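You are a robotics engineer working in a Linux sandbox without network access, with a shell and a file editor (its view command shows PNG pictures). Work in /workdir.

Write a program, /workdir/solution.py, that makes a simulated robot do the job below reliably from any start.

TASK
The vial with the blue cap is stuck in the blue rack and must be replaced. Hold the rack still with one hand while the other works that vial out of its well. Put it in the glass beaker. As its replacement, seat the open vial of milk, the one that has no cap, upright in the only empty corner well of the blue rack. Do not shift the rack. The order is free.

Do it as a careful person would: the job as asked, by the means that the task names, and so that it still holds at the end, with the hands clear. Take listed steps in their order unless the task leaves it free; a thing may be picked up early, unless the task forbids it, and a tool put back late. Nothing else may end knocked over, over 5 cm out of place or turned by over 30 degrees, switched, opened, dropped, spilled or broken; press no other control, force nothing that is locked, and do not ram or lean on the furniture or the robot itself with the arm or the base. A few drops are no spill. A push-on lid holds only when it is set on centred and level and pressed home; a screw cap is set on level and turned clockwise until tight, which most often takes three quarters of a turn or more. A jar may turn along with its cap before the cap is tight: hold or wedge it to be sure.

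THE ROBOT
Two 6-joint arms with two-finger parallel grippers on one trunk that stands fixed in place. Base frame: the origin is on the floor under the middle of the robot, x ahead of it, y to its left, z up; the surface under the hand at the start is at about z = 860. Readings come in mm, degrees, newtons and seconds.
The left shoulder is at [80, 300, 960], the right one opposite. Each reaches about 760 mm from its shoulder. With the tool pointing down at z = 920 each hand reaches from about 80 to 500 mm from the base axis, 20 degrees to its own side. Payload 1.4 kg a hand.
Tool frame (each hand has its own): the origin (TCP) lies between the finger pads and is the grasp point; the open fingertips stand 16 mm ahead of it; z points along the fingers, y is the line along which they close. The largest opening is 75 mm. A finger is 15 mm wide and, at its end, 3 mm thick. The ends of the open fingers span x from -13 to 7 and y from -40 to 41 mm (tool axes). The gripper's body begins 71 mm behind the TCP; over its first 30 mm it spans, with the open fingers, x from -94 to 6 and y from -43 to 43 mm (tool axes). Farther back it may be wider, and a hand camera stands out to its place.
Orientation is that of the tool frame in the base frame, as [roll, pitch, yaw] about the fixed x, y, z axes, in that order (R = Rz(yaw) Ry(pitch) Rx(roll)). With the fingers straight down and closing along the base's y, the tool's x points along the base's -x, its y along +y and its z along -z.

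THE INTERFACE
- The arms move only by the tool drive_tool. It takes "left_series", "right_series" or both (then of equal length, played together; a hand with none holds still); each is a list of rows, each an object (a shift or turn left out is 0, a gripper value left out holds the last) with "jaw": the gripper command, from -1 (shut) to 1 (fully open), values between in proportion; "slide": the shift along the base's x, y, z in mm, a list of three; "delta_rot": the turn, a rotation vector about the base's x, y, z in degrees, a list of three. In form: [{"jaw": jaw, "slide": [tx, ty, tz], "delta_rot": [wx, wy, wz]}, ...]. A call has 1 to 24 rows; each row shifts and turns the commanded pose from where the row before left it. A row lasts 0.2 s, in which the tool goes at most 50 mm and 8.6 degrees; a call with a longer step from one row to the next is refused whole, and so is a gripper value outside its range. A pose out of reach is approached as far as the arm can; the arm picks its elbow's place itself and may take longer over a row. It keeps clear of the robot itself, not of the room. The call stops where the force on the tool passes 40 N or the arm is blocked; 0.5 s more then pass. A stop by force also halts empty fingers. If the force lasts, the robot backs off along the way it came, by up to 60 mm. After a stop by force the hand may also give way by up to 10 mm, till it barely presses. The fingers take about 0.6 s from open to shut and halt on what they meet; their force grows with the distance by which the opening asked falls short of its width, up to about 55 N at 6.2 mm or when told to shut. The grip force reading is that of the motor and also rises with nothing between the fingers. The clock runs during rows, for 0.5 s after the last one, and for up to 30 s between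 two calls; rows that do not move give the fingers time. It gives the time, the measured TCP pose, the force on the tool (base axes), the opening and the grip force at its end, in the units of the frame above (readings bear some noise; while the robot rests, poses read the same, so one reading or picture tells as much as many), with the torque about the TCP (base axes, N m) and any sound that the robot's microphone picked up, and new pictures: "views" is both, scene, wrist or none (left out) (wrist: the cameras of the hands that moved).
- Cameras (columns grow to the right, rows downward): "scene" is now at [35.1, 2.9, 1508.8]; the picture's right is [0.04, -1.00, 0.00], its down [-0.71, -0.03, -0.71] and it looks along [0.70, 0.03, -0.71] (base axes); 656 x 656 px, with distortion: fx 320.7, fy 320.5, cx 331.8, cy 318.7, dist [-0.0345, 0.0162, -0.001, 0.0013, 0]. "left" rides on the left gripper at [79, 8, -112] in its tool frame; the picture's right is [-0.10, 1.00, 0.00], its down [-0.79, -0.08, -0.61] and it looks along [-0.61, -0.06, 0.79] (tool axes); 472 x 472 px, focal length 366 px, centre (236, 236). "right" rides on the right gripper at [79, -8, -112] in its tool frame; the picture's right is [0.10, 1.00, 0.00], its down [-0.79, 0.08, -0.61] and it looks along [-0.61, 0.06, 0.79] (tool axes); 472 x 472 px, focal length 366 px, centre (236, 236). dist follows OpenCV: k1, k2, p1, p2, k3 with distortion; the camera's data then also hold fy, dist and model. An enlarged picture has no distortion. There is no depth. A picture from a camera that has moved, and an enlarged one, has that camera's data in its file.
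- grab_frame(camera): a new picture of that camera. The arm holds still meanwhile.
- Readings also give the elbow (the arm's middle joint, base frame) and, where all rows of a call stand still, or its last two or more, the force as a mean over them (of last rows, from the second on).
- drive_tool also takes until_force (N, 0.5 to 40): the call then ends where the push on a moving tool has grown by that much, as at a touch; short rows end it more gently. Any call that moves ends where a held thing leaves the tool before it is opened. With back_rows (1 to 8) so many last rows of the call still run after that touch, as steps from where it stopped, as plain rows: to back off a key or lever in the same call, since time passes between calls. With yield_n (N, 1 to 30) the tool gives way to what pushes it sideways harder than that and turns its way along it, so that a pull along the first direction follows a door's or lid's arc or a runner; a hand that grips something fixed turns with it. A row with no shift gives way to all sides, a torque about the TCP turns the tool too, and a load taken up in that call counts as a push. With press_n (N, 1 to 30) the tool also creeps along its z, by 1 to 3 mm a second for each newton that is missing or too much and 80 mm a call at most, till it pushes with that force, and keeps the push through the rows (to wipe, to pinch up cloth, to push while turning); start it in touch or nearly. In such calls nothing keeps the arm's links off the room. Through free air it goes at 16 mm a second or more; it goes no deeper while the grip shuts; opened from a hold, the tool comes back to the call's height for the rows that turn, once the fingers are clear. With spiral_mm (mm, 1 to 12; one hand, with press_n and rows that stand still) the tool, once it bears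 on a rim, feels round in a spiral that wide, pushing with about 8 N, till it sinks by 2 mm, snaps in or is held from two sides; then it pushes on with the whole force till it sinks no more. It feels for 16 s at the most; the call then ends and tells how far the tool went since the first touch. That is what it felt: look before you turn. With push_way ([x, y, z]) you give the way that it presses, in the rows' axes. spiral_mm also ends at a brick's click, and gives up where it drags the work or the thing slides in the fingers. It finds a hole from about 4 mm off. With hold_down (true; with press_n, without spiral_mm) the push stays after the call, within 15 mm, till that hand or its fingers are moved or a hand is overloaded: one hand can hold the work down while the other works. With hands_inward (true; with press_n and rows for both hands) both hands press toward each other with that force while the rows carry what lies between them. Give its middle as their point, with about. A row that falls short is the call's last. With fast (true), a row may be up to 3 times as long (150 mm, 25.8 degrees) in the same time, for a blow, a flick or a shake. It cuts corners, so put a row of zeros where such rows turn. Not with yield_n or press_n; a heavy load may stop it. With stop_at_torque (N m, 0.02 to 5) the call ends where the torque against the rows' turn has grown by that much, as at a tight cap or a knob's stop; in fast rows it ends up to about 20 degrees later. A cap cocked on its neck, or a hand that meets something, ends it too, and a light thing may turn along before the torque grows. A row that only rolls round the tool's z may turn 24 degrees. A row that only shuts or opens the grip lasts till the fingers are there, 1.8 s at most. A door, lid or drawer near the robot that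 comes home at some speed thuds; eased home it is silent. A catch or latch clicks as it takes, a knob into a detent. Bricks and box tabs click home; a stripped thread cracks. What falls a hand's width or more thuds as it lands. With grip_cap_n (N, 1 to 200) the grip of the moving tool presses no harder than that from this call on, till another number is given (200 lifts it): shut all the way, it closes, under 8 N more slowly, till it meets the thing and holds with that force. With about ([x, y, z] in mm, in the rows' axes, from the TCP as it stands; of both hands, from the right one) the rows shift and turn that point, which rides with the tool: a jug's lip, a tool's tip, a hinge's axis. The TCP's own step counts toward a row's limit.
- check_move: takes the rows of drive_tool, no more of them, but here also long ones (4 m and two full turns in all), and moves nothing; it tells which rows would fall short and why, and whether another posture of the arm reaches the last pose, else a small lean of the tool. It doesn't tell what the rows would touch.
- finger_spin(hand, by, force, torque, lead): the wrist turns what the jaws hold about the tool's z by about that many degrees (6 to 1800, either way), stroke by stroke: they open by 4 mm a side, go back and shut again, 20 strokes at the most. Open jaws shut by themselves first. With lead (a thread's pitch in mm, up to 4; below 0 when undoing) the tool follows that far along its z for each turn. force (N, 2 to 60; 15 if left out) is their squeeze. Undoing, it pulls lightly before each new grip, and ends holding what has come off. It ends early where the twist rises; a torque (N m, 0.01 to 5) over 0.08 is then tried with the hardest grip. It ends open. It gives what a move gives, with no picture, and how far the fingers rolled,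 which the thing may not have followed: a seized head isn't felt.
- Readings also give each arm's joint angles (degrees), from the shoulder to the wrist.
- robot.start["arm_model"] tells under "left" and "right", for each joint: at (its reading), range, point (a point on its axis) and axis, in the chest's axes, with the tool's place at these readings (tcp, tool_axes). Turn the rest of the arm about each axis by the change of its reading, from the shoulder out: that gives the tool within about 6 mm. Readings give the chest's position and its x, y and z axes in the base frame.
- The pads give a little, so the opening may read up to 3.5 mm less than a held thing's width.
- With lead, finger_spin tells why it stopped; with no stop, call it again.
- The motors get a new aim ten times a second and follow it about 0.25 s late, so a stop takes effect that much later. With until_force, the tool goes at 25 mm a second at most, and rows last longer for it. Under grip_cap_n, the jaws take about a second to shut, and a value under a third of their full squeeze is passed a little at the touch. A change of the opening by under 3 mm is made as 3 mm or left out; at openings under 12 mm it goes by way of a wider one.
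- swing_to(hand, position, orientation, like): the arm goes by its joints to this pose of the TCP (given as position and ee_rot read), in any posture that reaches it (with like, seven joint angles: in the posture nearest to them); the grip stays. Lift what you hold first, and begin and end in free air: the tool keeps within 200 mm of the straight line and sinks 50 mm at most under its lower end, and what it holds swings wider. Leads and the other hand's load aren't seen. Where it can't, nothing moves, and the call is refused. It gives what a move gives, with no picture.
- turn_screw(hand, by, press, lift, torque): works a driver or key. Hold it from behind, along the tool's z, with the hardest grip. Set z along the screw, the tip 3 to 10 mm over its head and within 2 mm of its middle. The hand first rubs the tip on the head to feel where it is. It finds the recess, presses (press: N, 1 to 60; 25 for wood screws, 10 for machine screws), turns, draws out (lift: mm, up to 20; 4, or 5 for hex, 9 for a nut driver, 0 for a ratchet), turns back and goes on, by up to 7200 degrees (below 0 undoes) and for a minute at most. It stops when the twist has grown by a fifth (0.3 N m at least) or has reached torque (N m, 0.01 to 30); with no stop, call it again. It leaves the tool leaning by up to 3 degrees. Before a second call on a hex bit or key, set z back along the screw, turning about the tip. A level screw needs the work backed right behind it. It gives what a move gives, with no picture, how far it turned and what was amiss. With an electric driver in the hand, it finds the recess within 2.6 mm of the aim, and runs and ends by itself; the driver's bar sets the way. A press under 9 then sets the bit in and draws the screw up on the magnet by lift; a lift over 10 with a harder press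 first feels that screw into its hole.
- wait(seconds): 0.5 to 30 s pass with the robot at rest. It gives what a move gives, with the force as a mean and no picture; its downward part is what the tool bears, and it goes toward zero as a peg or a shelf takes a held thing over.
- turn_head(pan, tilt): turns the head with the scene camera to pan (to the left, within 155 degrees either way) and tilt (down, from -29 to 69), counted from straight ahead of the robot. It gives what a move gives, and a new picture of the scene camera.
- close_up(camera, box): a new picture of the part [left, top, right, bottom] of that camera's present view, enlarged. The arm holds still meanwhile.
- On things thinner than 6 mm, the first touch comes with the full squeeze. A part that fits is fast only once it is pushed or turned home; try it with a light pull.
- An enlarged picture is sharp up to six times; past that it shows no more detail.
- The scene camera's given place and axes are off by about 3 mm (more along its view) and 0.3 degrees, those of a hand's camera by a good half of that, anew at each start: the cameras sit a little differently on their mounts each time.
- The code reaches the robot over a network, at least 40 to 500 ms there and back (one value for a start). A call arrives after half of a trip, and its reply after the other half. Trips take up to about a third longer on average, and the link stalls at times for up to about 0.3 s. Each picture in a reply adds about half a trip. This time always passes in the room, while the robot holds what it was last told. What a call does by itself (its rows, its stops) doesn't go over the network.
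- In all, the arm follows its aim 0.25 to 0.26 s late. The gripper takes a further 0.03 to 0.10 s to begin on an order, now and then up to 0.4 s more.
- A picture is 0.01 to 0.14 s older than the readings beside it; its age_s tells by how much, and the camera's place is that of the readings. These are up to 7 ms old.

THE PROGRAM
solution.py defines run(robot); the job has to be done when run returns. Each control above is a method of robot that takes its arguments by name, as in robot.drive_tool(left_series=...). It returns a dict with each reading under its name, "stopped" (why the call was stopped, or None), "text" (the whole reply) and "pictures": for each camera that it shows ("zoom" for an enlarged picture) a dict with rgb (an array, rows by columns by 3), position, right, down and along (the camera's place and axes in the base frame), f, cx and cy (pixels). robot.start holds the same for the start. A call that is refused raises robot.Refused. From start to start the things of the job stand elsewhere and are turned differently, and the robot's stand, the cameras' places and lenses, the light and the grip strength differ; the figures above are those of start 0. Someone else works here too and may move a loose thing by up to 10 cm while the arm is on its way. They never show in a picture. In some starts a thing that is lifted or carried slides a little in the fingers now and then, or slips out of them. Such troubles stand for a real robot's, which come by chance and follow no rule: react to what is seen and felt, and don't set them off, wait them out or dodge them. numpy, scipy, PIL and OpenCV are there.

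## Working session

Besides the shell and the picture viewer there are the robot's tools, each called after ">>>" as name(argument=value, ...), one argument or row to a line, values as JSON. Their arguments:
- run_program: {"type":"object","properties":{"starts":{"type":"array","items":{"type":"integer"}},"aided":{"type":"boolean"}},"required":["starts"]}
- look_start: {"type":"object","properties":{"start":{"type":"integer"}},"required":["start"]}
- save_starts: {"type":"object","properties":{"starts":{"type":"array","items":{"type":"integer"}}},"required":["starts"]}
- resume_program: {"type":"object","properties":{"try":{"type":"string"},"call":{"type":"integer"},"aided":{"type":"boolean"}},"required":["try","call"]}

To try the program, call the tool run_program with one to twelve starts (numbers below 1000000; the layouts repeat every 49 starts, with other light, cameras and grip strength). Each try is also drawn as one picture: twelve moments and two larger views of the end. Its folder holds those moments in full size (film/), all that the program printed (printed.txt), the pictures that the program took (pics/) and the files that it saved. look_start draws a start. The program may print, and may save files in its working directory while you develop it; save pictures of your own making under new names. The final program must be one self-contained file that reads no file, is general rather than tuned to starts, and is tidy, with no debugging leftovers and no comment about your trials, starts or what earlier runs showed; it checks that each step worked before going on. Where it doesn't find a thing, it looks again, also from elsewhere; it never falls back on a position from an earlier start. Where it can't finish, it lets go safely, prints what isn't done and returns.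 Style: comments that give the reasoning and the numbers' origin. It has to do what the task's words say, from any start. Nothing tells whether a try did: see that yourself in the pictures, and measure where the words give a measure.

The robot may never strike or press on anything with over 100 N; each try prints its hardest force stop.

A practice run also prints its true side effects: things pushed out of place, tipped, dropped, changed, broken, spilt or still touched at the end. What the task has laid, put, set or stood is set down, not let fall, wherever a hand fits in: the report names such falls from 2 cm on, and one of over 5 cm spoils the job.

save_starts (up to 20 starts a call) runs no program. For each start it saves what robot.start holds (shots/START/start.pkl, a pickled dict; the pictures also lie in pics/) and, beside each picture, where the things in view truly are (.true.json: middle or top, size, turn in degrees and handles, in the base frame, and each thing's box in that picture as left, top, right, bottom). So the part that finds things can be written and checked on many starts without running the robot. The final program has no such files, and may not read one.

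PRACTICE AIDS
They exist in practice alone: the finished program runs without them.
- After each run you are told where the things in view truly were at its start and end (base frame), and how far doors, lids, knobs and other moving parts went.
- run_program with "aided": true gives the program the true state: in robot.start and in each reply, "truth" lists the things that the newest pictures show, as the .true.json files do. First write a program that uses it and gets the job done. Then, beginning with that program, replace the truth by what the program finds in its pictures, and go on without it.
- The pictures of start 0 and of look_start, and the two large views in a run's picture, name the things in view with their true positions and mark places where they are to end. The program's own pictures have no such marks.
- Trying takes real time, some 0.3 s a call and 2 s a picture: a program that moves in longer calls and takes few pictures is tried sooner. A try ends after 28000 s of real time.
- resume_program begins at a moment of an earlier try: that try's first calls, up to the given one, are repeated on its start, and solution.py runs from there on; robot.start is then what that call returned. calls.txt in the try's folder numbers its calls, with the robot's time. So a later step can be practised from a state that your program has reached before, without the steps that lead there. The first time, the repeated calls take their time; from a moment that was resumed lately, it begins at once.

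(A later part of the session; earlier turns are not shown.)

>>> run_program(
  starts=[0,1,3,4,6,9,11,17,24,25,28,30],
  aided=true,
)

```text
start 0: the program ran to its end; ended at 6 s after 4 calls; force stops 0; side effects: none; picture: runs/012_start0/film.png
truly, at the start (base frame, mm): sample rack middle [634.0, 187.0, 903.0], turned 16.0 degrees; lab beaker middle [514.0, -64.0, 907.0], turned -163.0 degrees; spare vial middle [530.0, -209.0, 898.0], turned -66.0 degrees; sample vial middle [460.0, 210.0, 923.0], turned 106.0 degrees; vial cap middle [460.0, 210.0, 958.0], turned 106.0 degrees; vial cap middle [505.0, 223.0, 958.0], turned 106.0 degrees; vial cap middle [549.0, 235.0, 958.0], turned 106.0 degrees; sample vial middle [497.0, 77.0, 923.0], turned 106.0 degrees; vial cap middle [593.0, 247.0, 958.0], turned 106.0 degrees; vial cap middle [497.0, 77.0, 958.0], turned 106.0 degrees; vial cap middle [638.0, 260.0, 958.0], turned 106.0 degrees; right bench drawer middle [552.0, -13.0, 718.0], slid to 0.0 (shut 0.0, open 360.0); mixer switch middle [698.0, -90.0, 896.0], turned to 0.0 degrees (shut 0.0, open 60.0); vortex mixer plug middle [778.0, -318.0, 935.0], turned 180.0 degrees; vial cap middle [682.0, 272.0, 958.0], turned 106.0 degrees; vortex mixer cord middle [793.0, -227.0, 870.0]
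truly, at the end (base frame, mm): sample rack middle [634.0, 187.0, 903.0], turned 16.0 degrees; lab beaker middle [514.0, -64.0, 907.0], turned -163.0 degrees; spare vial middle [530.0, -209.0, 898.0], turned -66.0 degrees; vial cap middle [460.0, 210.0, 958.0], turned 106.0 degrees; vial cap middle [505.0, 223.0, 958.0], turned 106.0 degrees; sample vial middle [460.0, 210.0, 923.0], turned 106.0 degrees; vial cap middle [549.0, 235.0, 958.0], turned 106.0 degrees; vial cap middle [593.0, 247.0, 958.0], turned 106.0 degrees; right bay front latch middle [692.0, 575.0, 984.0], turned to 90.0 degrees (shut 0.0, open 90.0); vial cap middle [638.0, 260.0, 958.0], turned 106.0 degrees
truly, parts that move: right bench drawer slides from 0 (shut) to 360 (open) mm: 0 at the start, 0 to 0 on the way, 0 at the end; mixer switch turns from 0 (shut) to 60 (open) degrees: 0 at the start, 0 to 0 on the way, 0 at the end; right bay front latch turns from 0 (shut) to 90 (open) degrees: 90 at the start, 90 to 90 on the way, 90 at the end

start 1: the program ran to its end; ended at 6 s after 4 calls; force stops 0; side effects: none; picture: runs/012_start1/film.png
truly, at the start (base frame, mm): sample rack middle [534.0, 210.0, 903.0], turned 108.0 degrees; lab beaker middle [594.0, -60.0, 907.0], turned -82.0 degrees; spare vial middle [518.0, -238.0, 898.0], turned 128.0 degrees; sample vial middle [447.0, 254.0, 923.0], turned -162.0 degrees; vial cap middle [447.0, 254.0, 958.0], turned -162.0 degrees; sample vial middle [461.0, 210.0, 923.0], turned -162.0 degrees; vial cap middle [461.0, 210.0, 958.0], turned -162.0 degrees; sample vial middle [476.0, 167.0, 923.0], turned -162.0 degrees; vial cap middle [476.0, 167.0, 958.0], turned -162.0 degrees; sample vial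 middle [490.0, 123.0, 923.0], turned -162.0 degrees; vial cap middle [490.0, 123.0, 958.0], turned -162.0 degrees; sample vial middle [504.0, 79.0, 923.0], turned -162.0 degrees; vial cap middle [504.0, 79.0, 958.0], turned -162.0 degrees; vial cap middle [592.0, 253.0, 958.0], turned -162.0 degrees; sample vial middle [519.0, 36.0, 923.0], turned -162.0 degrees; vial cap middle [519.0, 36.0, 958.0], turned -162.0 degrees
truly, at the end (base frame, mm): sample rack middle [534.0, 210.0, 903.0], turned 108.0 degrees; lab beaker middle [594.0, -60.0, 907.0], turned -82.0 degrees; spare vial middle [518.0, -238.0, 898.0], turned 128.0 degrees; vial cap middle [418.0, 341.0, 958.0], turned -162.0 degrees; sample vial middle [418.0, 341.0, 923.0], turned -162.0 degrees; vial cap middle [433.0, 298.0, 958.0], turned -162.0 degrees; sample vial middle [433.0, 298.0, 923.0], turned -162.0 degrees; vial cap middle [447.0, 254.0, 958.0], turned -162.0 degrees; sample vial middle [447.0, 254.0, 923.0], turned -162.0 degrees; vial cap middle [461.0, 210.0, 958.0], turned -162.0 degrees; sample vial middle [461.0, 210.0, 923.0], turned -162.0 degrees; vial cap middle [476.0, 167.0, 958.0], turned -162.0 degrees; vial cap middle [592.0, 253.0, 958.0], turned -162.0 degrees; sample vial middle [476.0, 167.0, 923.0], turned -162.0 degrees; right bay front latch middle [692.0, 525.0, 984.0], turned to 90.0 degrees (shut 0.0, open 90.0); vial cap middle [490.0, 123.0, 958.0], turned -162.0 degrees
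truly, parts that move: right bay front latch turns from 0 (shut) to 90 (open) degrees: 90 at the start, 90 to 90 on the way, 90 at the end

start 3: the program ran to its end; ended at 5 s after 4 calls; force stops 0; side effects: none; picture: runs/012_start3/film.png
truly, at the start (base frame, mm): sample rack middle [564.0, 126.0, 903.0], turned -1.0 degrees; spare vial middle [585.0, 56.0, 923.0], turned 89.0 degrees; lab beaker middle [618.0, -194.0, 907.0], turned -138.0 degrees; spare vial middle [520.0, -160.0, 898.0], turned 135.0 degrees; tray 5 rack front left well top [723.0, 53.0, 885.0], turned -1.0 degrees; sample vial middle [405.0, 199.0, 923.0], turned 89.0 degrees; sample vial middle [451.0, 198.0, 923.0], turned 89.0 degrees; vial cap middle [405.0, 199.0, 958.0], turned 89.0 degrees; vial cap middle [451.0, 198.0, 958.0], turned 89.0 degrees; sample vial middle [497.0, 197.0, 923.0], turned 89.0 degrees; vial cap middle [497.0, 197.0, 958.0], turned 89.0 degrees; vial cap middle [543.0, 196.0, 958.0], turned 89.0 degrees; vial cap middle [589.0, 194.0, 958.0], turned 89.0 degrees; sample vial middle [401.0, 61.0, 923.0], turned 89.0 degrees; vial cap middle [401.0, 61.0, 958.0], turned 89.0 degrees; vial cap middle [635.0, 193.0, 958.0], turned 89.0 degrees
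truly, at the end (base frame, mm): sample rack middle [564.0, 126.0, 903.0], turned -1.0 degrees; spare vial middle [585.0, 56.0, 923.0], turned 89.0 degrees; lab beaker middle [618.0, -194.0, 907.0], turned -138.0 degrees; spare vial middle [520.0, -160.0, 898.0], turned 135.0 degrees; tray 5 rack front left well top [723.0, 53.0, 885.0], turned -1.0 degrees; vial cap middle [405.0, 199.0, 958.0], turned 89.0 degrees; sample vial middle [405.0, 199.0, 923.0], turned 89.0 degrees; vial cap middle [451.0, 198.0, 958.0], turned 89.0 degrees; sample vial middle [451.0, 198.0, 923.0], turned 89.0 degrees; vial cap middle [497.0, 197.0, 958.0], turned 89.0 degrees; sample vial middle [497.0, 197.0, 923.0], turned 89.0 degrees; vial cap middle [543.0, 196.0, 958.0], turned 89.0 degrees; sample vial middle [543.0, 196.0, 923.0], turned 89.0 degrees; right bay front latch middle [692.0, 575.0, 984.0], turned to 90.0 degrees (shut 0.0, open 90.0); vial cap middle [589.0, 194.0, 958.0], turned 89.0 degrees; vial cap middle [401.0, 61.0, 958.0], turned 89.0 degrees
truly, parts that move: right bay front latch turns from 0 (shut) to 90 (open) degrees: 90 at the start, 90 to 90 on the way, 90 at the end

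start 4: the program ran to its end; ended at 7 s after 4 calls; force stops 0; side effects: none; picture: runs/012_start4/film.png
truly, at the start (base frame, mm): sample rack middle [526.0, 285.0, 903.0], turned -101.0 degrees; lab beaker middle [623.0, -88.0, 907.0], turned -116.0 degrees; spare vial middle [539.0, -120.0, 898.0], turned 20.0 degrees; tray 5 rack front left well top [429.0, 139.0, 885.0], turned -101.0 degrees; vial cap middle [454.0, 275.0, 958.0], turned -11.0 degrees; sample vial middle [590.0, 250.0, 923.0], turned -11.0 degrees; sample vial middle [581.0, 204.0, 923.0], turned -11.0 degrees; sample vial middle [598.0, 295.0, 923.0], turned -11.0 degrees; vial cap middle [590.0, 250.0, 958.0], turned -11.0 degrees; vial cap middle [581.0, 204.0, 958.0], turned -11.0 degrees; vial cap middle [598.0, 295.0, 958.0], turned -11.0 degrees; sample vial middle [573.0, 159.0, 923.0], turned -11.0 degrees; sample vial middle [607.0, 340.0, 923.0], turned -11.0 degrees; vial cap middle [573.0, 159.0, 958.0], turned -11.0 degrees; vial cap middle [607.0, 340.0, 958.0], turned -11.0 degrees; sample vial middle [564.0, 114.0, 923.0], turned -11.0 degrees
truly, at the end (base frame, mm): sample rack middle [526.0, 285.0, 903.0], turned -101.0 degrees; lab beaker middle [623.0, -88.0, 907.0], turned -116.0 degrees; spare vial middle [539.0, -120.0, 898.0], turned 20.0 degrees; tray 5 rack front left well top [429.0, 139.0, 885.0], turned -101.0 degrees; vial cap middle [488.0, 456.0, 958.0], turned -11.0 degrees; sample vial middle [488.0, 456.0, 923.0], turned -11.0 degrees; vial cap middle [454.0, 275.0, 958.0], turned -11.0 degrees; vial cap middle [623.0, 431.0, 958.0], turned -11.0 degrees; vial cap middle [615.0, 385.0, 958.0], turned -11.0 degrees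; vial cap middle [607.0, 340.0, 958.0], turned -11.0 degrees; sample vial middle [623.0, 431.0, 923.0], turned -11.0 degrees; sample vial middle [615.0, 385.0, 923.0], turned -11.0 degrees; vial cap middle [598.0, 295.0, 958.0], turned -11.0 degrees; sample vial middle [607.0, 340.0, 923.0], turned -11.0 degrees; sample vial middle [598.0, 295.0, 923.0], turned -11.0 degrees; vial cap middle [590.0, 250.0, 958.0], turned -11.0 degrees

start 6: the program ran to its end; ended at 6 s after 4 calls; force stops 0; side effects: none; picture: runs/012_start6/film.png
truly, at the start (base frame, mm): sample rack middle [713.0, 125.0, 903.0], turned 170.0 degrees; lab beaker middle [600.0, -318.0, 907.0], turned -137.0 degrees; spare vial middle [481.0, -144.0, 898.0], turned -115.0 degrees; sample vial middle [543.0, 84.0, 923.0], turned -99.0 degrees; vial cap middle [543.0, 84.0, 958.0], turned -99.0 degrees; vial cap middle [588.0, 76.0, 958.0], turned -99.0 degrees; right bench drawer middle [602.0, -113.0, 718.0], slid to 0.0 (shut 0.0, open 360.0); vial cap middle [702.0, 197.0, 958.0], turned -99.0 degrees; vial cap middle [634.0, 68.0, 958.0], turned -99.0 degrees; mixer switch middle [748.0, -190.0, 896.0], turned to 0.0 degrees (shut 0.0, open 60.0); vial cap middle [679.0, 61.0, 958.0], turned -99.0 degrees; count button middle [778.0, 295.0, 932.0], slid to -0.0 (shut 0.0, open 3.0); right bay front latch middle [742.0, 475.0, 984.0], turned to 90.0 degrees (shut 0.0, open 90.0); middle bench drawer middle [602.0, 600.0, 718.0], slid to 0.0 (shut 0.0, open 360.0); vial cap middle [724.0, 53.0, 958.0], turned -99.0 degrees; vortex mixer cord middle [843.0, -327.0, 870.0]
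truly, at the end (base frame, mm): sample rack middle [713.0, 125.0, 903.0], turned 170.0 degrees; lab beaker middle [600.0, -318.0, 907.0], turned -137.0 degrees; spare vial middle [481.0, -144.0, 898.0], turned -115.0 degrees
truly, parts that move: right bench drawer slides from 0 (shut) to 360 (open) mm: 0 at the start, 0 to 0 on the way, 0 at the end; mixer switch turns from 0 (shut) to 60 (open) degrees: 0 at the start, 0 to 0 on the way, 0 at the end; count button slides from 0 (shut) to 3 (open) mm: -0 at the start, -0 to -0 on the way, -0 at the end; right bay front latch turns from 0 (shut) to 90 (open) degrees: 90 at the start, 90 to 90 on the way, 90 at the end; middle bench drawer slides from 0 (shut) to 360 (open) mm: 0 at the start, 0 to 0 on the way, 0 at the end

start 9: the program ran to its end; ended at 5 s after 4 calls; force stops 0; side effects: none; picture: runs/012_start9/film.png
truly, at the start (base frame, mm): sample rack middle [498.0, 207.0, 903.0], turned -73.0 degrees; lab beaker middle [457.0, -96.0, 907.0], turned 162.0 degrees; spare vial middle [505.0, -285.0, 898.0], turned 151.0 degrees; vial cap middle [386.0, 341.0, 958.0], turned 17.0 degrees; sample vial middle [386.0, 341.0, 923.0], turned 17.0 degrees; mixer switch middle [648.0, -140.0, 896.0], turned to 0.0 degrees (shut 0.0, open 60.0); vial cap middle [518.0, 381.0, 958.0], turned 17.0 degrees; right bench drawer middle [502.0, -63.0, 718.0], slid to 0.0 (shut 0.0, open 360.0); sample vial middle [518.0, 381.0, 923.0], turned 17.0 degrees; vial cap middle [531.0, 337.0, 958.0], turned 17.0 degrees; sample vial middle [531.0, 337.0, 923.0], turned 17.0 degrees; vortex mixer plug middle [728.0, -368.0, 935.0], turned 180.0 degrees; vortex mixer cord middle [743.0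, -277.0, 870.0]; vial cap middle [544.0, 293.0, 958.0], turned 17.0 degrees; vial cap middle [439.0, 165.0, 958.0], turned 17.0 degrees; sample vial middle [544.0, 293.0, 923.0], turned 17.0 degrees
truly, at the end (base frame, mm): sample rack middle [498.0, 207.0, 903.0], turned -73.0 degrees; lab beaker middle [457.0, -96.0, 907.0], turned 162.0 degrees; spare vial middle [505.0, -285.0, 898.0], turned 151.0 degrees; vial cap middle [386.0, 341.0, 958.0], turned 17.0 degrees; sample vial middle [386.0, 341.0, 923.0], turned 17.0 degrees; vial cap middle [518.0, 381.0, 958.0], turned 17.0 degrees; sample vial middle [518.0, 381.0, 923.0], turned 17.0 degrees; vial cap middle [531.0, 337.0, 958.0], turned 17.0 degrees; sample vial middle [531.0, 337.0, 923.0], turned 17.0 degrees; vial cap middle [544.0, 293.0, 958.0], turned 17.0 degrees; sample vial middle [544.0, 293.0, 923.0], turned 17.0 degrees; right bay front latch middle [642.0, 525.0, 984.0], turned to 90.0 degrees (shut 0.0, open 90.0); vial cap middle [439.0, 165.0, 958.0], turned 17.0 degrees; vial cap middle [557.0, 249.0, 958.0], turned 17.0 degrees; sample vial middle [557.0, 249.0, 923.0], turned 17.0 degrees; vial cap middle [571.0, 205.0, 958.0], turned 17.0 degrees
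truly, parts that move: mixer switch turns from 0 (shut) to 60 (open) degrees: 0 at the start, 0 to 0 on the way, 0 at the end; right bench drawer slides from 0 (shut) to 360 (open) mm: 0 at the start, 0 to 0 on the way, 0 at the end; right bay front latch turns from 0 (shut) to 90 (open) degrees: 90 at the start, 90 to 90 on the way, 90 at the end

start 11: the program ran to its end; ended at 6 s after 4 calls; force stops 0; side effects: none; picture: runs/012_start11/film.png
truly, at the start (base frame, mm): sample rack middle [526.0, 164.0, 903.0], turned -93.0 degrees; lab beaker middle [521.0, -163.0, 907.0], turned -88.0 degrees; spare vial middle [439.0, -78.0, 898.0], turned 169.0 degrees; sample vial middle [465.0, 328.0, 923.0], turned -3.0 degrees; vial cap middle [465.0, 328.0, 958.0], turned -3.0 degrees; vial cap middle [456.0, 144.0, 958.0], turned -3.0 degrees; sample vial middle [600.0, 276.0, 923.0], turned -3.0 degrees; sample vial middle [603.0, 322.0, 923.0], turned -3.0 degrees; sample vial middle [598.0, 230.0, 923.0], turned -3.0 degrees; vial cap middle [600.0, 276.0, 958.0], turned -3.0 degrees; vial cap middle [603.0, 322.0, 958.0], turned -3.0 degrees; vial cap middle [598.0, 230.0, 958.0], turned -3.0 degrees; sample vial middle [596.0, 184.0, 923.0], turned -3.0 degrees; vial cap middle [596.0, 184.0, 958.0], turned -3.0 degrees; mixer switch middle [648.0, -90.0, 896.0], turned to 0.0 degrees (shut 0.0, open 60.0); sample vial middle [594.0, 138.0, 923.0], turned -3.0 degrees
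truly, at the end (base frame, mm): sample rack middle [526.0, 164.0, 903.0], turned -93.0 degrees; lab beaker middle [521.0, -163.0, 907.0], turned -88.0 degrees; spare vial middle [439.0, -78.0, 898.0], turned 169.0 degrees; vial cap middle [465.0, 328.0, 958.0], turned -3.0 degrees; sample vial middle [465.0, 328.0, 923.0], turned -3.0 degrees; vial cap middle [603.0, 322.0, 958.0], turned -3.0 degrees; right bay front latch middle [642.0, 575.0, 984.0], turned to 90.0 degrees (shut 0.0, open 90.0); sample vial middle [603.0, 322.0, 923.0], turned -3.0 degrees; vial cap middle [600.0, 276.0, 958.0], turned -3.0 degrees; vial cap middle [456.0, 144.0, 958.0], turned -3.0 degrees; sample vial middle [600.0, 276.0, 923.0], turned -3.0 degrees; vial cap middle [598.0, 230.0, 958.0], turned -3.0 degrees; count button middle [678.0, 395.0, 932.0], slid to -0.0 (shut 0.0, open 3.0); sample vial middle [598.0, 230.0, 923.0], turned -3.0 degrees; vial cap middle [596.0, 184.0, 958.0], turned -3.0 degrees; sample vial middle [596.0, 184.0, 923.0], turned -3.0 degrees
truly, parts that move: mixer switch turns from 0 (shut) to 60 (open) degrees: 0 at the start, 0 to 0 on the way, 0 at the end; right bay front latch turns from 0 (shut) to 90 (open) degrees: 90 at the start, 90 to 90 on the way, 90 at the end; count button slides from 0 (shut) to 3 (open) mm: -0 at the start, -0 to -0 on the way, -0 at the end

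start 17: the program ran to its end; ended at 5 s after 4 calls; force stops 0; side effects: none; picture: runs/012_start17/film.png
truly, at the start (base frame, mm): sample rack middle [566.0, 186.0, 903.0], turned -169.0 degrees; lab beaker middle [640.0, -20.0, 907.0], turned -88.0 degrees; spare vial middle [436.0, -10.0, 898.0], turned -99.0 degrees; vial cap middle [530.0, 249.0, 958.0], turned -79.0 degrees; sample vial middle [421.0, 88.0, 923.0], turned -79.0 degrees; vial cap middle [421.0, 88.0, 958.0], turned -79.0 degrees; vial cap middle [466.0, 96.0, 958.0], turned -79.0 degrees; vial cap middle [511.0, 105.0, 958.0], turned -79.0 degrees; vial cap middle [557.0, 114.0, 958.0], turned -79.0 degrees; vial cap middle [711.0, 284.0, 958.0], turned -79.0 degrees; right bay front latch middle [692.0, 575.0, 984.0], turned to 90.0 degrees (shut 0.0, open 90.0); mixer switch middle [698.0, -90.0, 896.0], turned to 0.0 degrees (shut 0.0, open 60.0); right bench drawer middle [552.0, -13.0, 718.0], slid to 0.0 (shut 0.0, open 360.0); vial cap middle [602.0, 123.0, 958.0], turned -79.0 degrees; middle bench drawer middle [552.0, 700.0, 718.0], slid to 0.0 (shut 0.0, open 360.0); vortex mixer plug middle [778.0, -318.0, 935.0], turned 180.0 degrees
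truly, at the end (base frame, mm): sample rack middle [566.0, 186.0, 903.0], turned -169.0 degrees; lab beaker middle [640.0, -20.0, 907.0], turned -88.0 degrees; spare vial middle [436.0, -10.0, 898.0], turned -99.0 degrees; vial cap middle [530.0, 249.0, 958.0], turned -79.0 degrees; right bay front latch middle [692.0, 575.0, 984.0], turned to 90.0 degrees (shut 0.0, open 90.0); vial cap middle [421.0, 88.0, 958.0], turned -79.0 degrees; vial cap middle [466.0, 96.0, 958.0], turned -79.0 degrees; sample vial middle [421.0, 88.0, 923.0], turned -79.0 degrees; vial cap middle [511.0, 105.0, 958.0], turned -79.0 degrees; sample vial middle [466.0, 96.0, 923.0], turned -79.0 degrees
truly, parts that move: right bay front latch turns from 0 (shut) to 90 (open) degrees: 90 at the start, 90 to 90 on the way, 90 at the end; mixer switch turns from 0 (shut) to 60 (open) degrees: 0 at the start, 0 to 0 on the way, 0 at the end; right bench drawer slides from 0 (shut) to 360 (open) mm: 0 at the start, 0 to 0 on the way, 0 at the end; middle bench drawer slides from 0 (shut) to 360 (open) mm: 0 at the start, 0 to 0 on the way, 0 at the end

start 24: the program ran to its end; ended at 5 s after 4 calls; force stops 0; side effects: none; picture: runs/012_start24/film.png
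truly, at the start (base frame, mm): sample rack middle [588.0, 254.0, 903.0], turned 96.0 degrees; lab beaker middle [640.0, -191.0, 907.0], turned -64.0 degrees; spare vial middle [551.0, -298.0, 898.0], turned 5.0 degrees; sample vial middle [512.0, 315.0, 923.0], turned -174.0 degrees; sample vial middle [517.0, 270.0, 923.0], turned -174.0 degrees; vial cap middle [512.0, 315.0, 958.0], turned -174.0 degrees; vial cap middle [517.0, 270.0, 958.0], turned -174.0 degrees; sample vial middle [522.0, 224.0, 923.0], turned -174.0 degrees; vial cap middle [522.0, 224.0, 958.0], turned -174.0 degrees; sample vial middle [527.0, 178.0, 923.0], turned -174.0 degrees; vial cap middle [527.0, 178.0, 958.0], turned -174.0 degrees; sample vial middle [531.0, 132.0, 923.0], turned -174.0 degrees; vial cap middle [531.0, 132.0, 958.0], turned -174.0 degrees; sample vial middle [536.0, 87.0, 923.0], turned -174.0 degrees; vial cap middle [536.0, 87.0, 958.0], turned -174.0 degrees; right bench drawer middle [602.0, -63.0, 718.0], slid to 0.0 (shut 0.0, open 360.0)
truly, at the end (base frame, mm): sample rack middle [588.0, 254.0, 903.0], turned 96.0 degrees; lab beaker middle [640.0, -191.0, 907.0], turned -64.0 degrees; spare vial middle [551.0, -298.0, 898.0], turned 5.0 degrees; vial cap middle [503.0, 407.0, 958.0], turned -174.0 degrees; vial cap middle [507.0, 361.0, 958.0], turned -174.0 degrees; sample vial middle [503.0, 407.0, 923.0], turned -174.0 degrees; sample vial middle [507.0, 361.0, 923.0], turned -174.0 degrees; vial cap middle [512.0, 315.0, 958.0], turned -174.0 degrees; sample vial middle [512.0, 315.0, 923.0], turned -174.0 degrees; vial cap middle [517.0, 270.0, 958.0], turned -174.0 degrees; sample vial middle [517.0, 270.0, 923.0], turned -174.0 degrees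; vial cap middle [522.0, 224.0, 958.0], turned -174.0 degrees; sample vial middle [522.0, 224.0, 923.0], turned -174.0 degrees; vial cap middle [527.0, 178.0, 958.0], turned -174.0 degrees; sample vial middle [527.0, 178.0, 923.0], turned -174.0 degrees; vial cap middle [654.0, 284.0, 958.0], turned -174.0 degrees
truly, parts that move: right bench drawer slides from 0 (shut) to 360 (open) mm: 0 at the start, 0 to 0 on the way, 0 at the end

start 25: the program ran to its end; ended at 5 s after 4 calls; force stops 0; side effects: none; picture: runs/012_start25/film.png
truly, at the start (base frame, mm): sample rack middle [604.0, 93.0, 903.0], turned 89.0 degrees; lab beaker middle [652.0, -223.0, 907.0], turned -31.0 degrees; spare vial middle [555.0, -259.0, 898.0], turned 3.0 degrees; sample vial middle [538.0, 255.0, 923.0], turned 179.0 degrees; vial cap middle [538.0, 255.0, 958.0], turned 179.0 degrees; sample vial middle [537.0, 209.0, 923.0], turned 179.0 degrees; vial cap middle [537.0, 209.0, 958.0], turned 179.0 degrees; sample vial middle [536.0, 163.0, 923.0], turned 179.0 degrees; vial cap middle [536.0, 163.0, 958.0], turned 179.0 degrees; sample vial middle [535.0, 117.0, 923.0], turned 179.0 degrees; vial cap middle [535.0, 117.0, 958.0], turned 179.0 degrees; sample vial middle [535.0, 71.0, 923.0], turned 179.0 degrees; sample vial middle [532.0, -67.0, 923.0], turned 179.0 degrees; vial cap middle [535.0, 71.0, 958.0], turned 179.0 degrees; vial cap middle [532.0, -67.0, 958.0], turned 179.0 degrees; sample vial middle [534.0, 25.0, 923.0], turned 179.0 degrees
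truly, at the end (base frame, mm): sample rack middle [604.0, 93.0, 903.0], turned 89.0 degrees; spare vial middle [673.0, 115.0, 923.0], turned 179.0 degrees; lab beaker middle [652.0, -223.0, 907.0], turned -31.0 degrees; spare vial middle [555.0, -259.0, 898.0], turned 3.0 degrees; vial cap middle [538.0, 255.0, 958.0], turned 179.0 degrees; sample vial middle [538.0, 255.0, 923.0], turned 179.0 degrees; vial cap middle [537.0, 209.0, 958.0], turned 179.0 degrees; sample vial middle [537.0, 209.0, 923.0], turned 179.0 degrees; vial cap middle [536.0, 163.0, 958.0], turned 179.0 degrees; sample vial middle [536.0, 163.0, 923.0], turned 179.0 degrees

start 28: the program ran to its end; ended at 4 s after 4 calls; force stops 0; side effects: none; picture: runs/012_start28/film.png
truly, at the start (base frame, mm): sample rack middle [584.0, 111.0, 903.0], turned -169.0 degrees; spare vial middle [548.0, 174.0, 923.0], turned -78.0 degrees; lab beaker middle [615.0, -292.0, 907.0], turned 95.0 degrees; spare vial middle [545.0, -139.0, 898.0], turned -165.0 degrees; vial cap middle [548.0, 174.0, 958.0], turned -78.0 degrees; right bench drawer middle [552.0, -113.0, 718.0], slid to 0.0 (shut 0.0, open 360.0); sample vial middle [440.0, 11.0, 923.0], turned -78.0 degrees; vial cap middle [440.0, 11.0, 958.0], turned -78.0 degrees; vial cap middle [485.0, 20.0, 958.0], turned -78.0 degrees; vial cap middle [530.0, 30.0, 958.0], turned -78.0 degrees; mixer switch middle [698.0, -190.0, 896.0], turned to 0.0 degrees (shut 0.0, open 60.0); vial cap middle [575.0, 39.0, 958.0], turned -78.0 degrees; count button middle [728.0, 295.0, 932.0], slid to -0.0 (shut 0.0, open 3.0); sample vial middle [728.0, 211.0, 923.0], turned -78.0 degrees; vial cap middle [620.0, 48.0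, 958.0], turned -78.0 degrees; vial cap middle [728.0, 211.0, 958.0], turned -78.0 degrees
truly, at the end (base frame, mm): sample rack middle [584.0, 111.0, 903.0], turned -169.0 degrees; spare vial middle [548.0, 174.0, 923.0], turned -78.0 degrees; lab beaker middle [615.0, -292.0, 907.0], turned 95.0 degrees; spare vial middle [545.0, -139.0, 898.0], turned -165.0 degrees; right bay front latch middle [692.0, 475.0, 984.0], turned to 90.0 degrees (shut 0.0, open 90.0); vial cap middle [548.0, 174.0, 958.0], turned -78.0 degrees
truly, parts that move: right bench drawer slides from 0 (shut) to 360 (open) mm: 0 at the start, 0 to 0 on the way, 0 at the end; mixer switch turns from 0 (shut) to 60 (open) degrees: 0 at the start, 0 to 0 on the way, 0 at the end; count button slides from 0 (shut) to 3 (open) mm: -0 at the start, -0 to -0 on the way, -0 at the end; right bay front latch turns from 0 (shut) to 90 (open) degrees: 90 at the start, 90 to 90 on the way, 90 at the end

start 30: the program ran to its end; ended at 5 s after 4 calls; force stops 0; side effects: none; picture: runs/012_start30/film.png
truly, at the start (base frame, mm): sample rack middle [538.0, 304.0, 903.0], turned -88.0 degrees; lab beaker middle [606.0, -143.0, 907.0], turned 54.0 degrees; spare vial middle [489.0, -129.0, 898.0], turned -173.0 degrees; tray 5 rack front left well top [475.0, 141.0, 885.0], turned -88.0 degrees; vial cap middle [470.0, 279.0, 958.0], turned 2.0 degrees; sample vial middle [606.0, 329.0, 923.0], turned 2.0 degrees; sample vial middle [608.0, 283.0, 923.0], turned 2.0 degrees; vial cap middle [606.0, 329.0, 958.0], turned 2.0 degrees; vial cap middle [608.0, 283.0, 958.0], turned 2.0 degrees; sample vial middle [609.0, 237.0, 923.0], turned 2.0 degrees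; vial cap middle [605.0, 375.0, 958.0], turned 2.0 degrees; vial cap middle [609.0, 237.0, 958.0], turned 2.0 degrees; sample vial middle [603.0, 421.0, 923.0], turned 2.0 degrees; sample vial middle [611.0, 191.0, 923.0], turned 2.0 degrees; vial cap middle [603.0, 421.0, 958.0], turned 2.0 degrees; vial cap middle [611.0, 191.0, 958.0], turned 2.0 degrees
truly, at the end (base frame, mm): sample rack middle [538.0, 304.0, 903.0], turned -88.0 degrees; lab beaker middle [606.0, -143.0, 907.0], turned 54.0 degrees; spare vial middle [489.0, -129.0, 898.0], turned -173.0 degrees; tray 5 rack front left well top [475.0, 141.0, 885.0], turned -88.0 degrees; vial cap middle [463.0, 462.0, 958.0], turned 2.0 degrees; sample vial middle [463.0, 462.0, 923.0], turned 2.0 degrees; vial cap middle [470.0, 279.0, 958.0], turned 2.0 degrees; vial cap middle [601.0, 467.0, 958.0], turned 2.0 degrees; vial cap middle [603.0, 421.0, 958.0], turned 2.0 degrees; sample vial middle [601.0, 467.0, 923.0], turned 2.0 degrees; vial cap middle [605.0, 375.0, 958.0], turned 2.0 degrees; sample vial middle [603.0, 421.0, 923.0], turned 2.0 degrees; sample vial middle [605.0, 375.0, 923.0], turned 2.0 degrees; vial cap middle [606.0, 329.0, 958.0], turned 2.0 degrees; sample vial middle [606.0, 329.0, 923.0], turned 2.0 degrees; vial cap middle [608.0, 283.0, 958.0], turned 2.0 degrees
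truly, parts that move: right bay front latch turns from 0 (shut) to 90 (open) degrees: 90 at the start, 90 to 90 on the way, 90 at the end
```

```bash
cd /workdir; ls; ls dev runs; cat dev/kin.py; cat dev/lay.py
```

```text
dev
pics
runs
shots
solution.py
start0
dev:
__pycache__
a.png
b.png
base.py
cat.py
kin.py
lay.py
m1.png
m2.png
m3.png
m4.png
mont.py
t1.py
t2.py
t3.py
tab.py
vis.py

runs:
002_start1
005_start0
006_start0
007_start11
008_start11
009_start11
010_start11
011_start11
012_start0
012_start1
012_start11
012_start17
012_start24
012_start25
012_start28
012_start3
012_start30
012_start4
012_start6
012_start9
import numpy as np
from scipy.spatial.transform import Rotation as Rot
SIDE={'left':1,'right':-1}
UPPER,FORE,WRIST,TOOL_Z,TOOL_X=264.0,252.2,74.0,166.4,43.9
def toolR(az,tilt,roll=0):
    """fingers lean by tilt from straight down toward azimuth az; closing axis level"""
    R=Rot.from_euler('z',az,degrees=True)*Rot.from_euler('y',180-tilt,degrees=True)*Rot.from_euler('z',roll,degrees=True)
    return R.as_matrix()
def ik(hand,p,R):
    s=SIDE[hand]; base=np.array([60,300*s,960.])
    W=np.asarray(p)-TOOL_Z*R[:,2]-TOOL_X*R[:,0]-base
    az=np.arctan2(W[1],W[0]); e=np.array([np.cos(az),np.sin(az),0]); n=np.array([-e[1],e[0],0])
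    z=R[:,2]; side=np.degrees(np.arcsin(np.clip(z@n,-1,1)))
    a5=np.arctan2(z@e,z[2])%(2*np.pi)  # from vertical up
    r=W@e-20-WRIST*np.sin(a5); h=W[2]-WRIST*np.cos(a5)
    d=np.hypot(r,h)
    c=(d*d-UPPER**2-FORE**2)/(2*UPPER*FORE)
    if abs(c)>1: return None
    bend=np.arccos(c)
    q2=np.arctan2(r,h)-np.arctan2(FORE*np.sin(bend),UPPER+FORE*c)
    q4=np.degrees(bend)+13.78
    q5=np.degrees(a5)-np.degrees(q2)-q4
    a6=np.array([-np.cos(a5)*e[0],-np.cos(a5)*e[1],np.sin(a5)])  # = -x of unrolled tool
    x0=-a6; y0=np.cross(z,x0)
    roll=np.degrees(np.arctan2(R[:,0]@y0,R[:,0]@x0))
    return np.array([-s*np.degrees(az),np.degrees(q2),0,q4,q5,90+s*side,-s*roll])
def fk(model,q):
    p=np.array(model['tcp'],float);R=np.array(model['tool_axes'],float).T
    for j in range(6,-1,-1):
        ax=np.array(model['axis'][j]);
        if not ax.any(): continue
        M=Rot.from_rotvec(ax/np.linalg.norm(ax)*np.radians(q[j]-model['at'][j])).as_matrix()
        c=np.array(model['point'][j]); p=c+M@(p-c); R=M@R
    return p+[0,0,960],R
if __name__=='__main__':
    import pickle
    s=pickle.load(open('/workdir/shots/8/start.pkl','rb'))
    rng=np.random.default_rng(0)
    for h in SIDE:
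        for k in range(4):
            q=np.array([rng.uniform(-50,50),rng.uniform(0,70),0,rng.uniform(20,100),rng.uniform(-20,60),rng.uniform(50,130),rng.uniform(-100,100)])
            p,R=fk(s['arm_model'][h],q); print(h,q.round(1),(ik(h,p,R)-q).round(1))
import pickle, json, numpy as np
IDS=[k for k in range(49) if k!=32]
def truth(i):
    t=json.load(open(f'/workdir/shots/{i}/pics/000_scene.true.json'))['things']
    g=lambda n:[x for x in t if x['name']==n]
    r=g('sample rack')[0]; b=g('lab beaker')[0]; v=[x for x in g('spare vial') if x['centre'][2]<910][0]
    return dict(rack=np.array(r['centre'][:2]),yaw=r['yaw'],beaker=np.array(b['centre'][:2]),milk=np.array(v['centre'][:2]),all=t)
def rk(L,u,v):
    a=np.radians(L['yaw']); return L['rack']+np.array([[np.cos(a),-np.sin(a)],[np.sin(a),np.cos(a)]])@[u,v]
if __name__=='__main__':
    S={'L':np.array([60,300]),'R':np.array([60,-300])}
    for i in IDS:
        L=truth(i)
        d=lambda p:'%4d,%4d L%4d R%4d'%(p[0],p[1],np.linalg.norm(p-S['L']),np.linalg.norm(p-S['R']))
        dr=[x for x in L['all'] if x['name']=='right bench drawer']
        print('%2d yaw%5d'%(i,L['yaw']),'blue',d(rk(L,23,-69)),'| corner',d(rk(L,161,-69)),'| beaker',d(L['beaker']),'| milk',d(L['milk']), dr[0]['handles'] if dr else '',dr[0]['axis'] if dr else '')
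    P=[]
    for i in IDS:
        L=truth(i);a=np.radians(L['yaw']);R=np.array([[np.cos(a),np.sin(a)],[-np.sin(a),np.cos(a)]])
        for x in L['all']:
            if x['name']=='vial cap': P.append(R@(np.array(x['centre'][:2])-L['rack']))
    P=np.array(P); k=np.round((P+[161,69])/46).astype(int)
    for key in sorted(set(map(tuple,k))):
        m=(k==key).all(1); print(key,m.sum(),P[m].mean(0).round(1),P[m].std(0).round(1))
```

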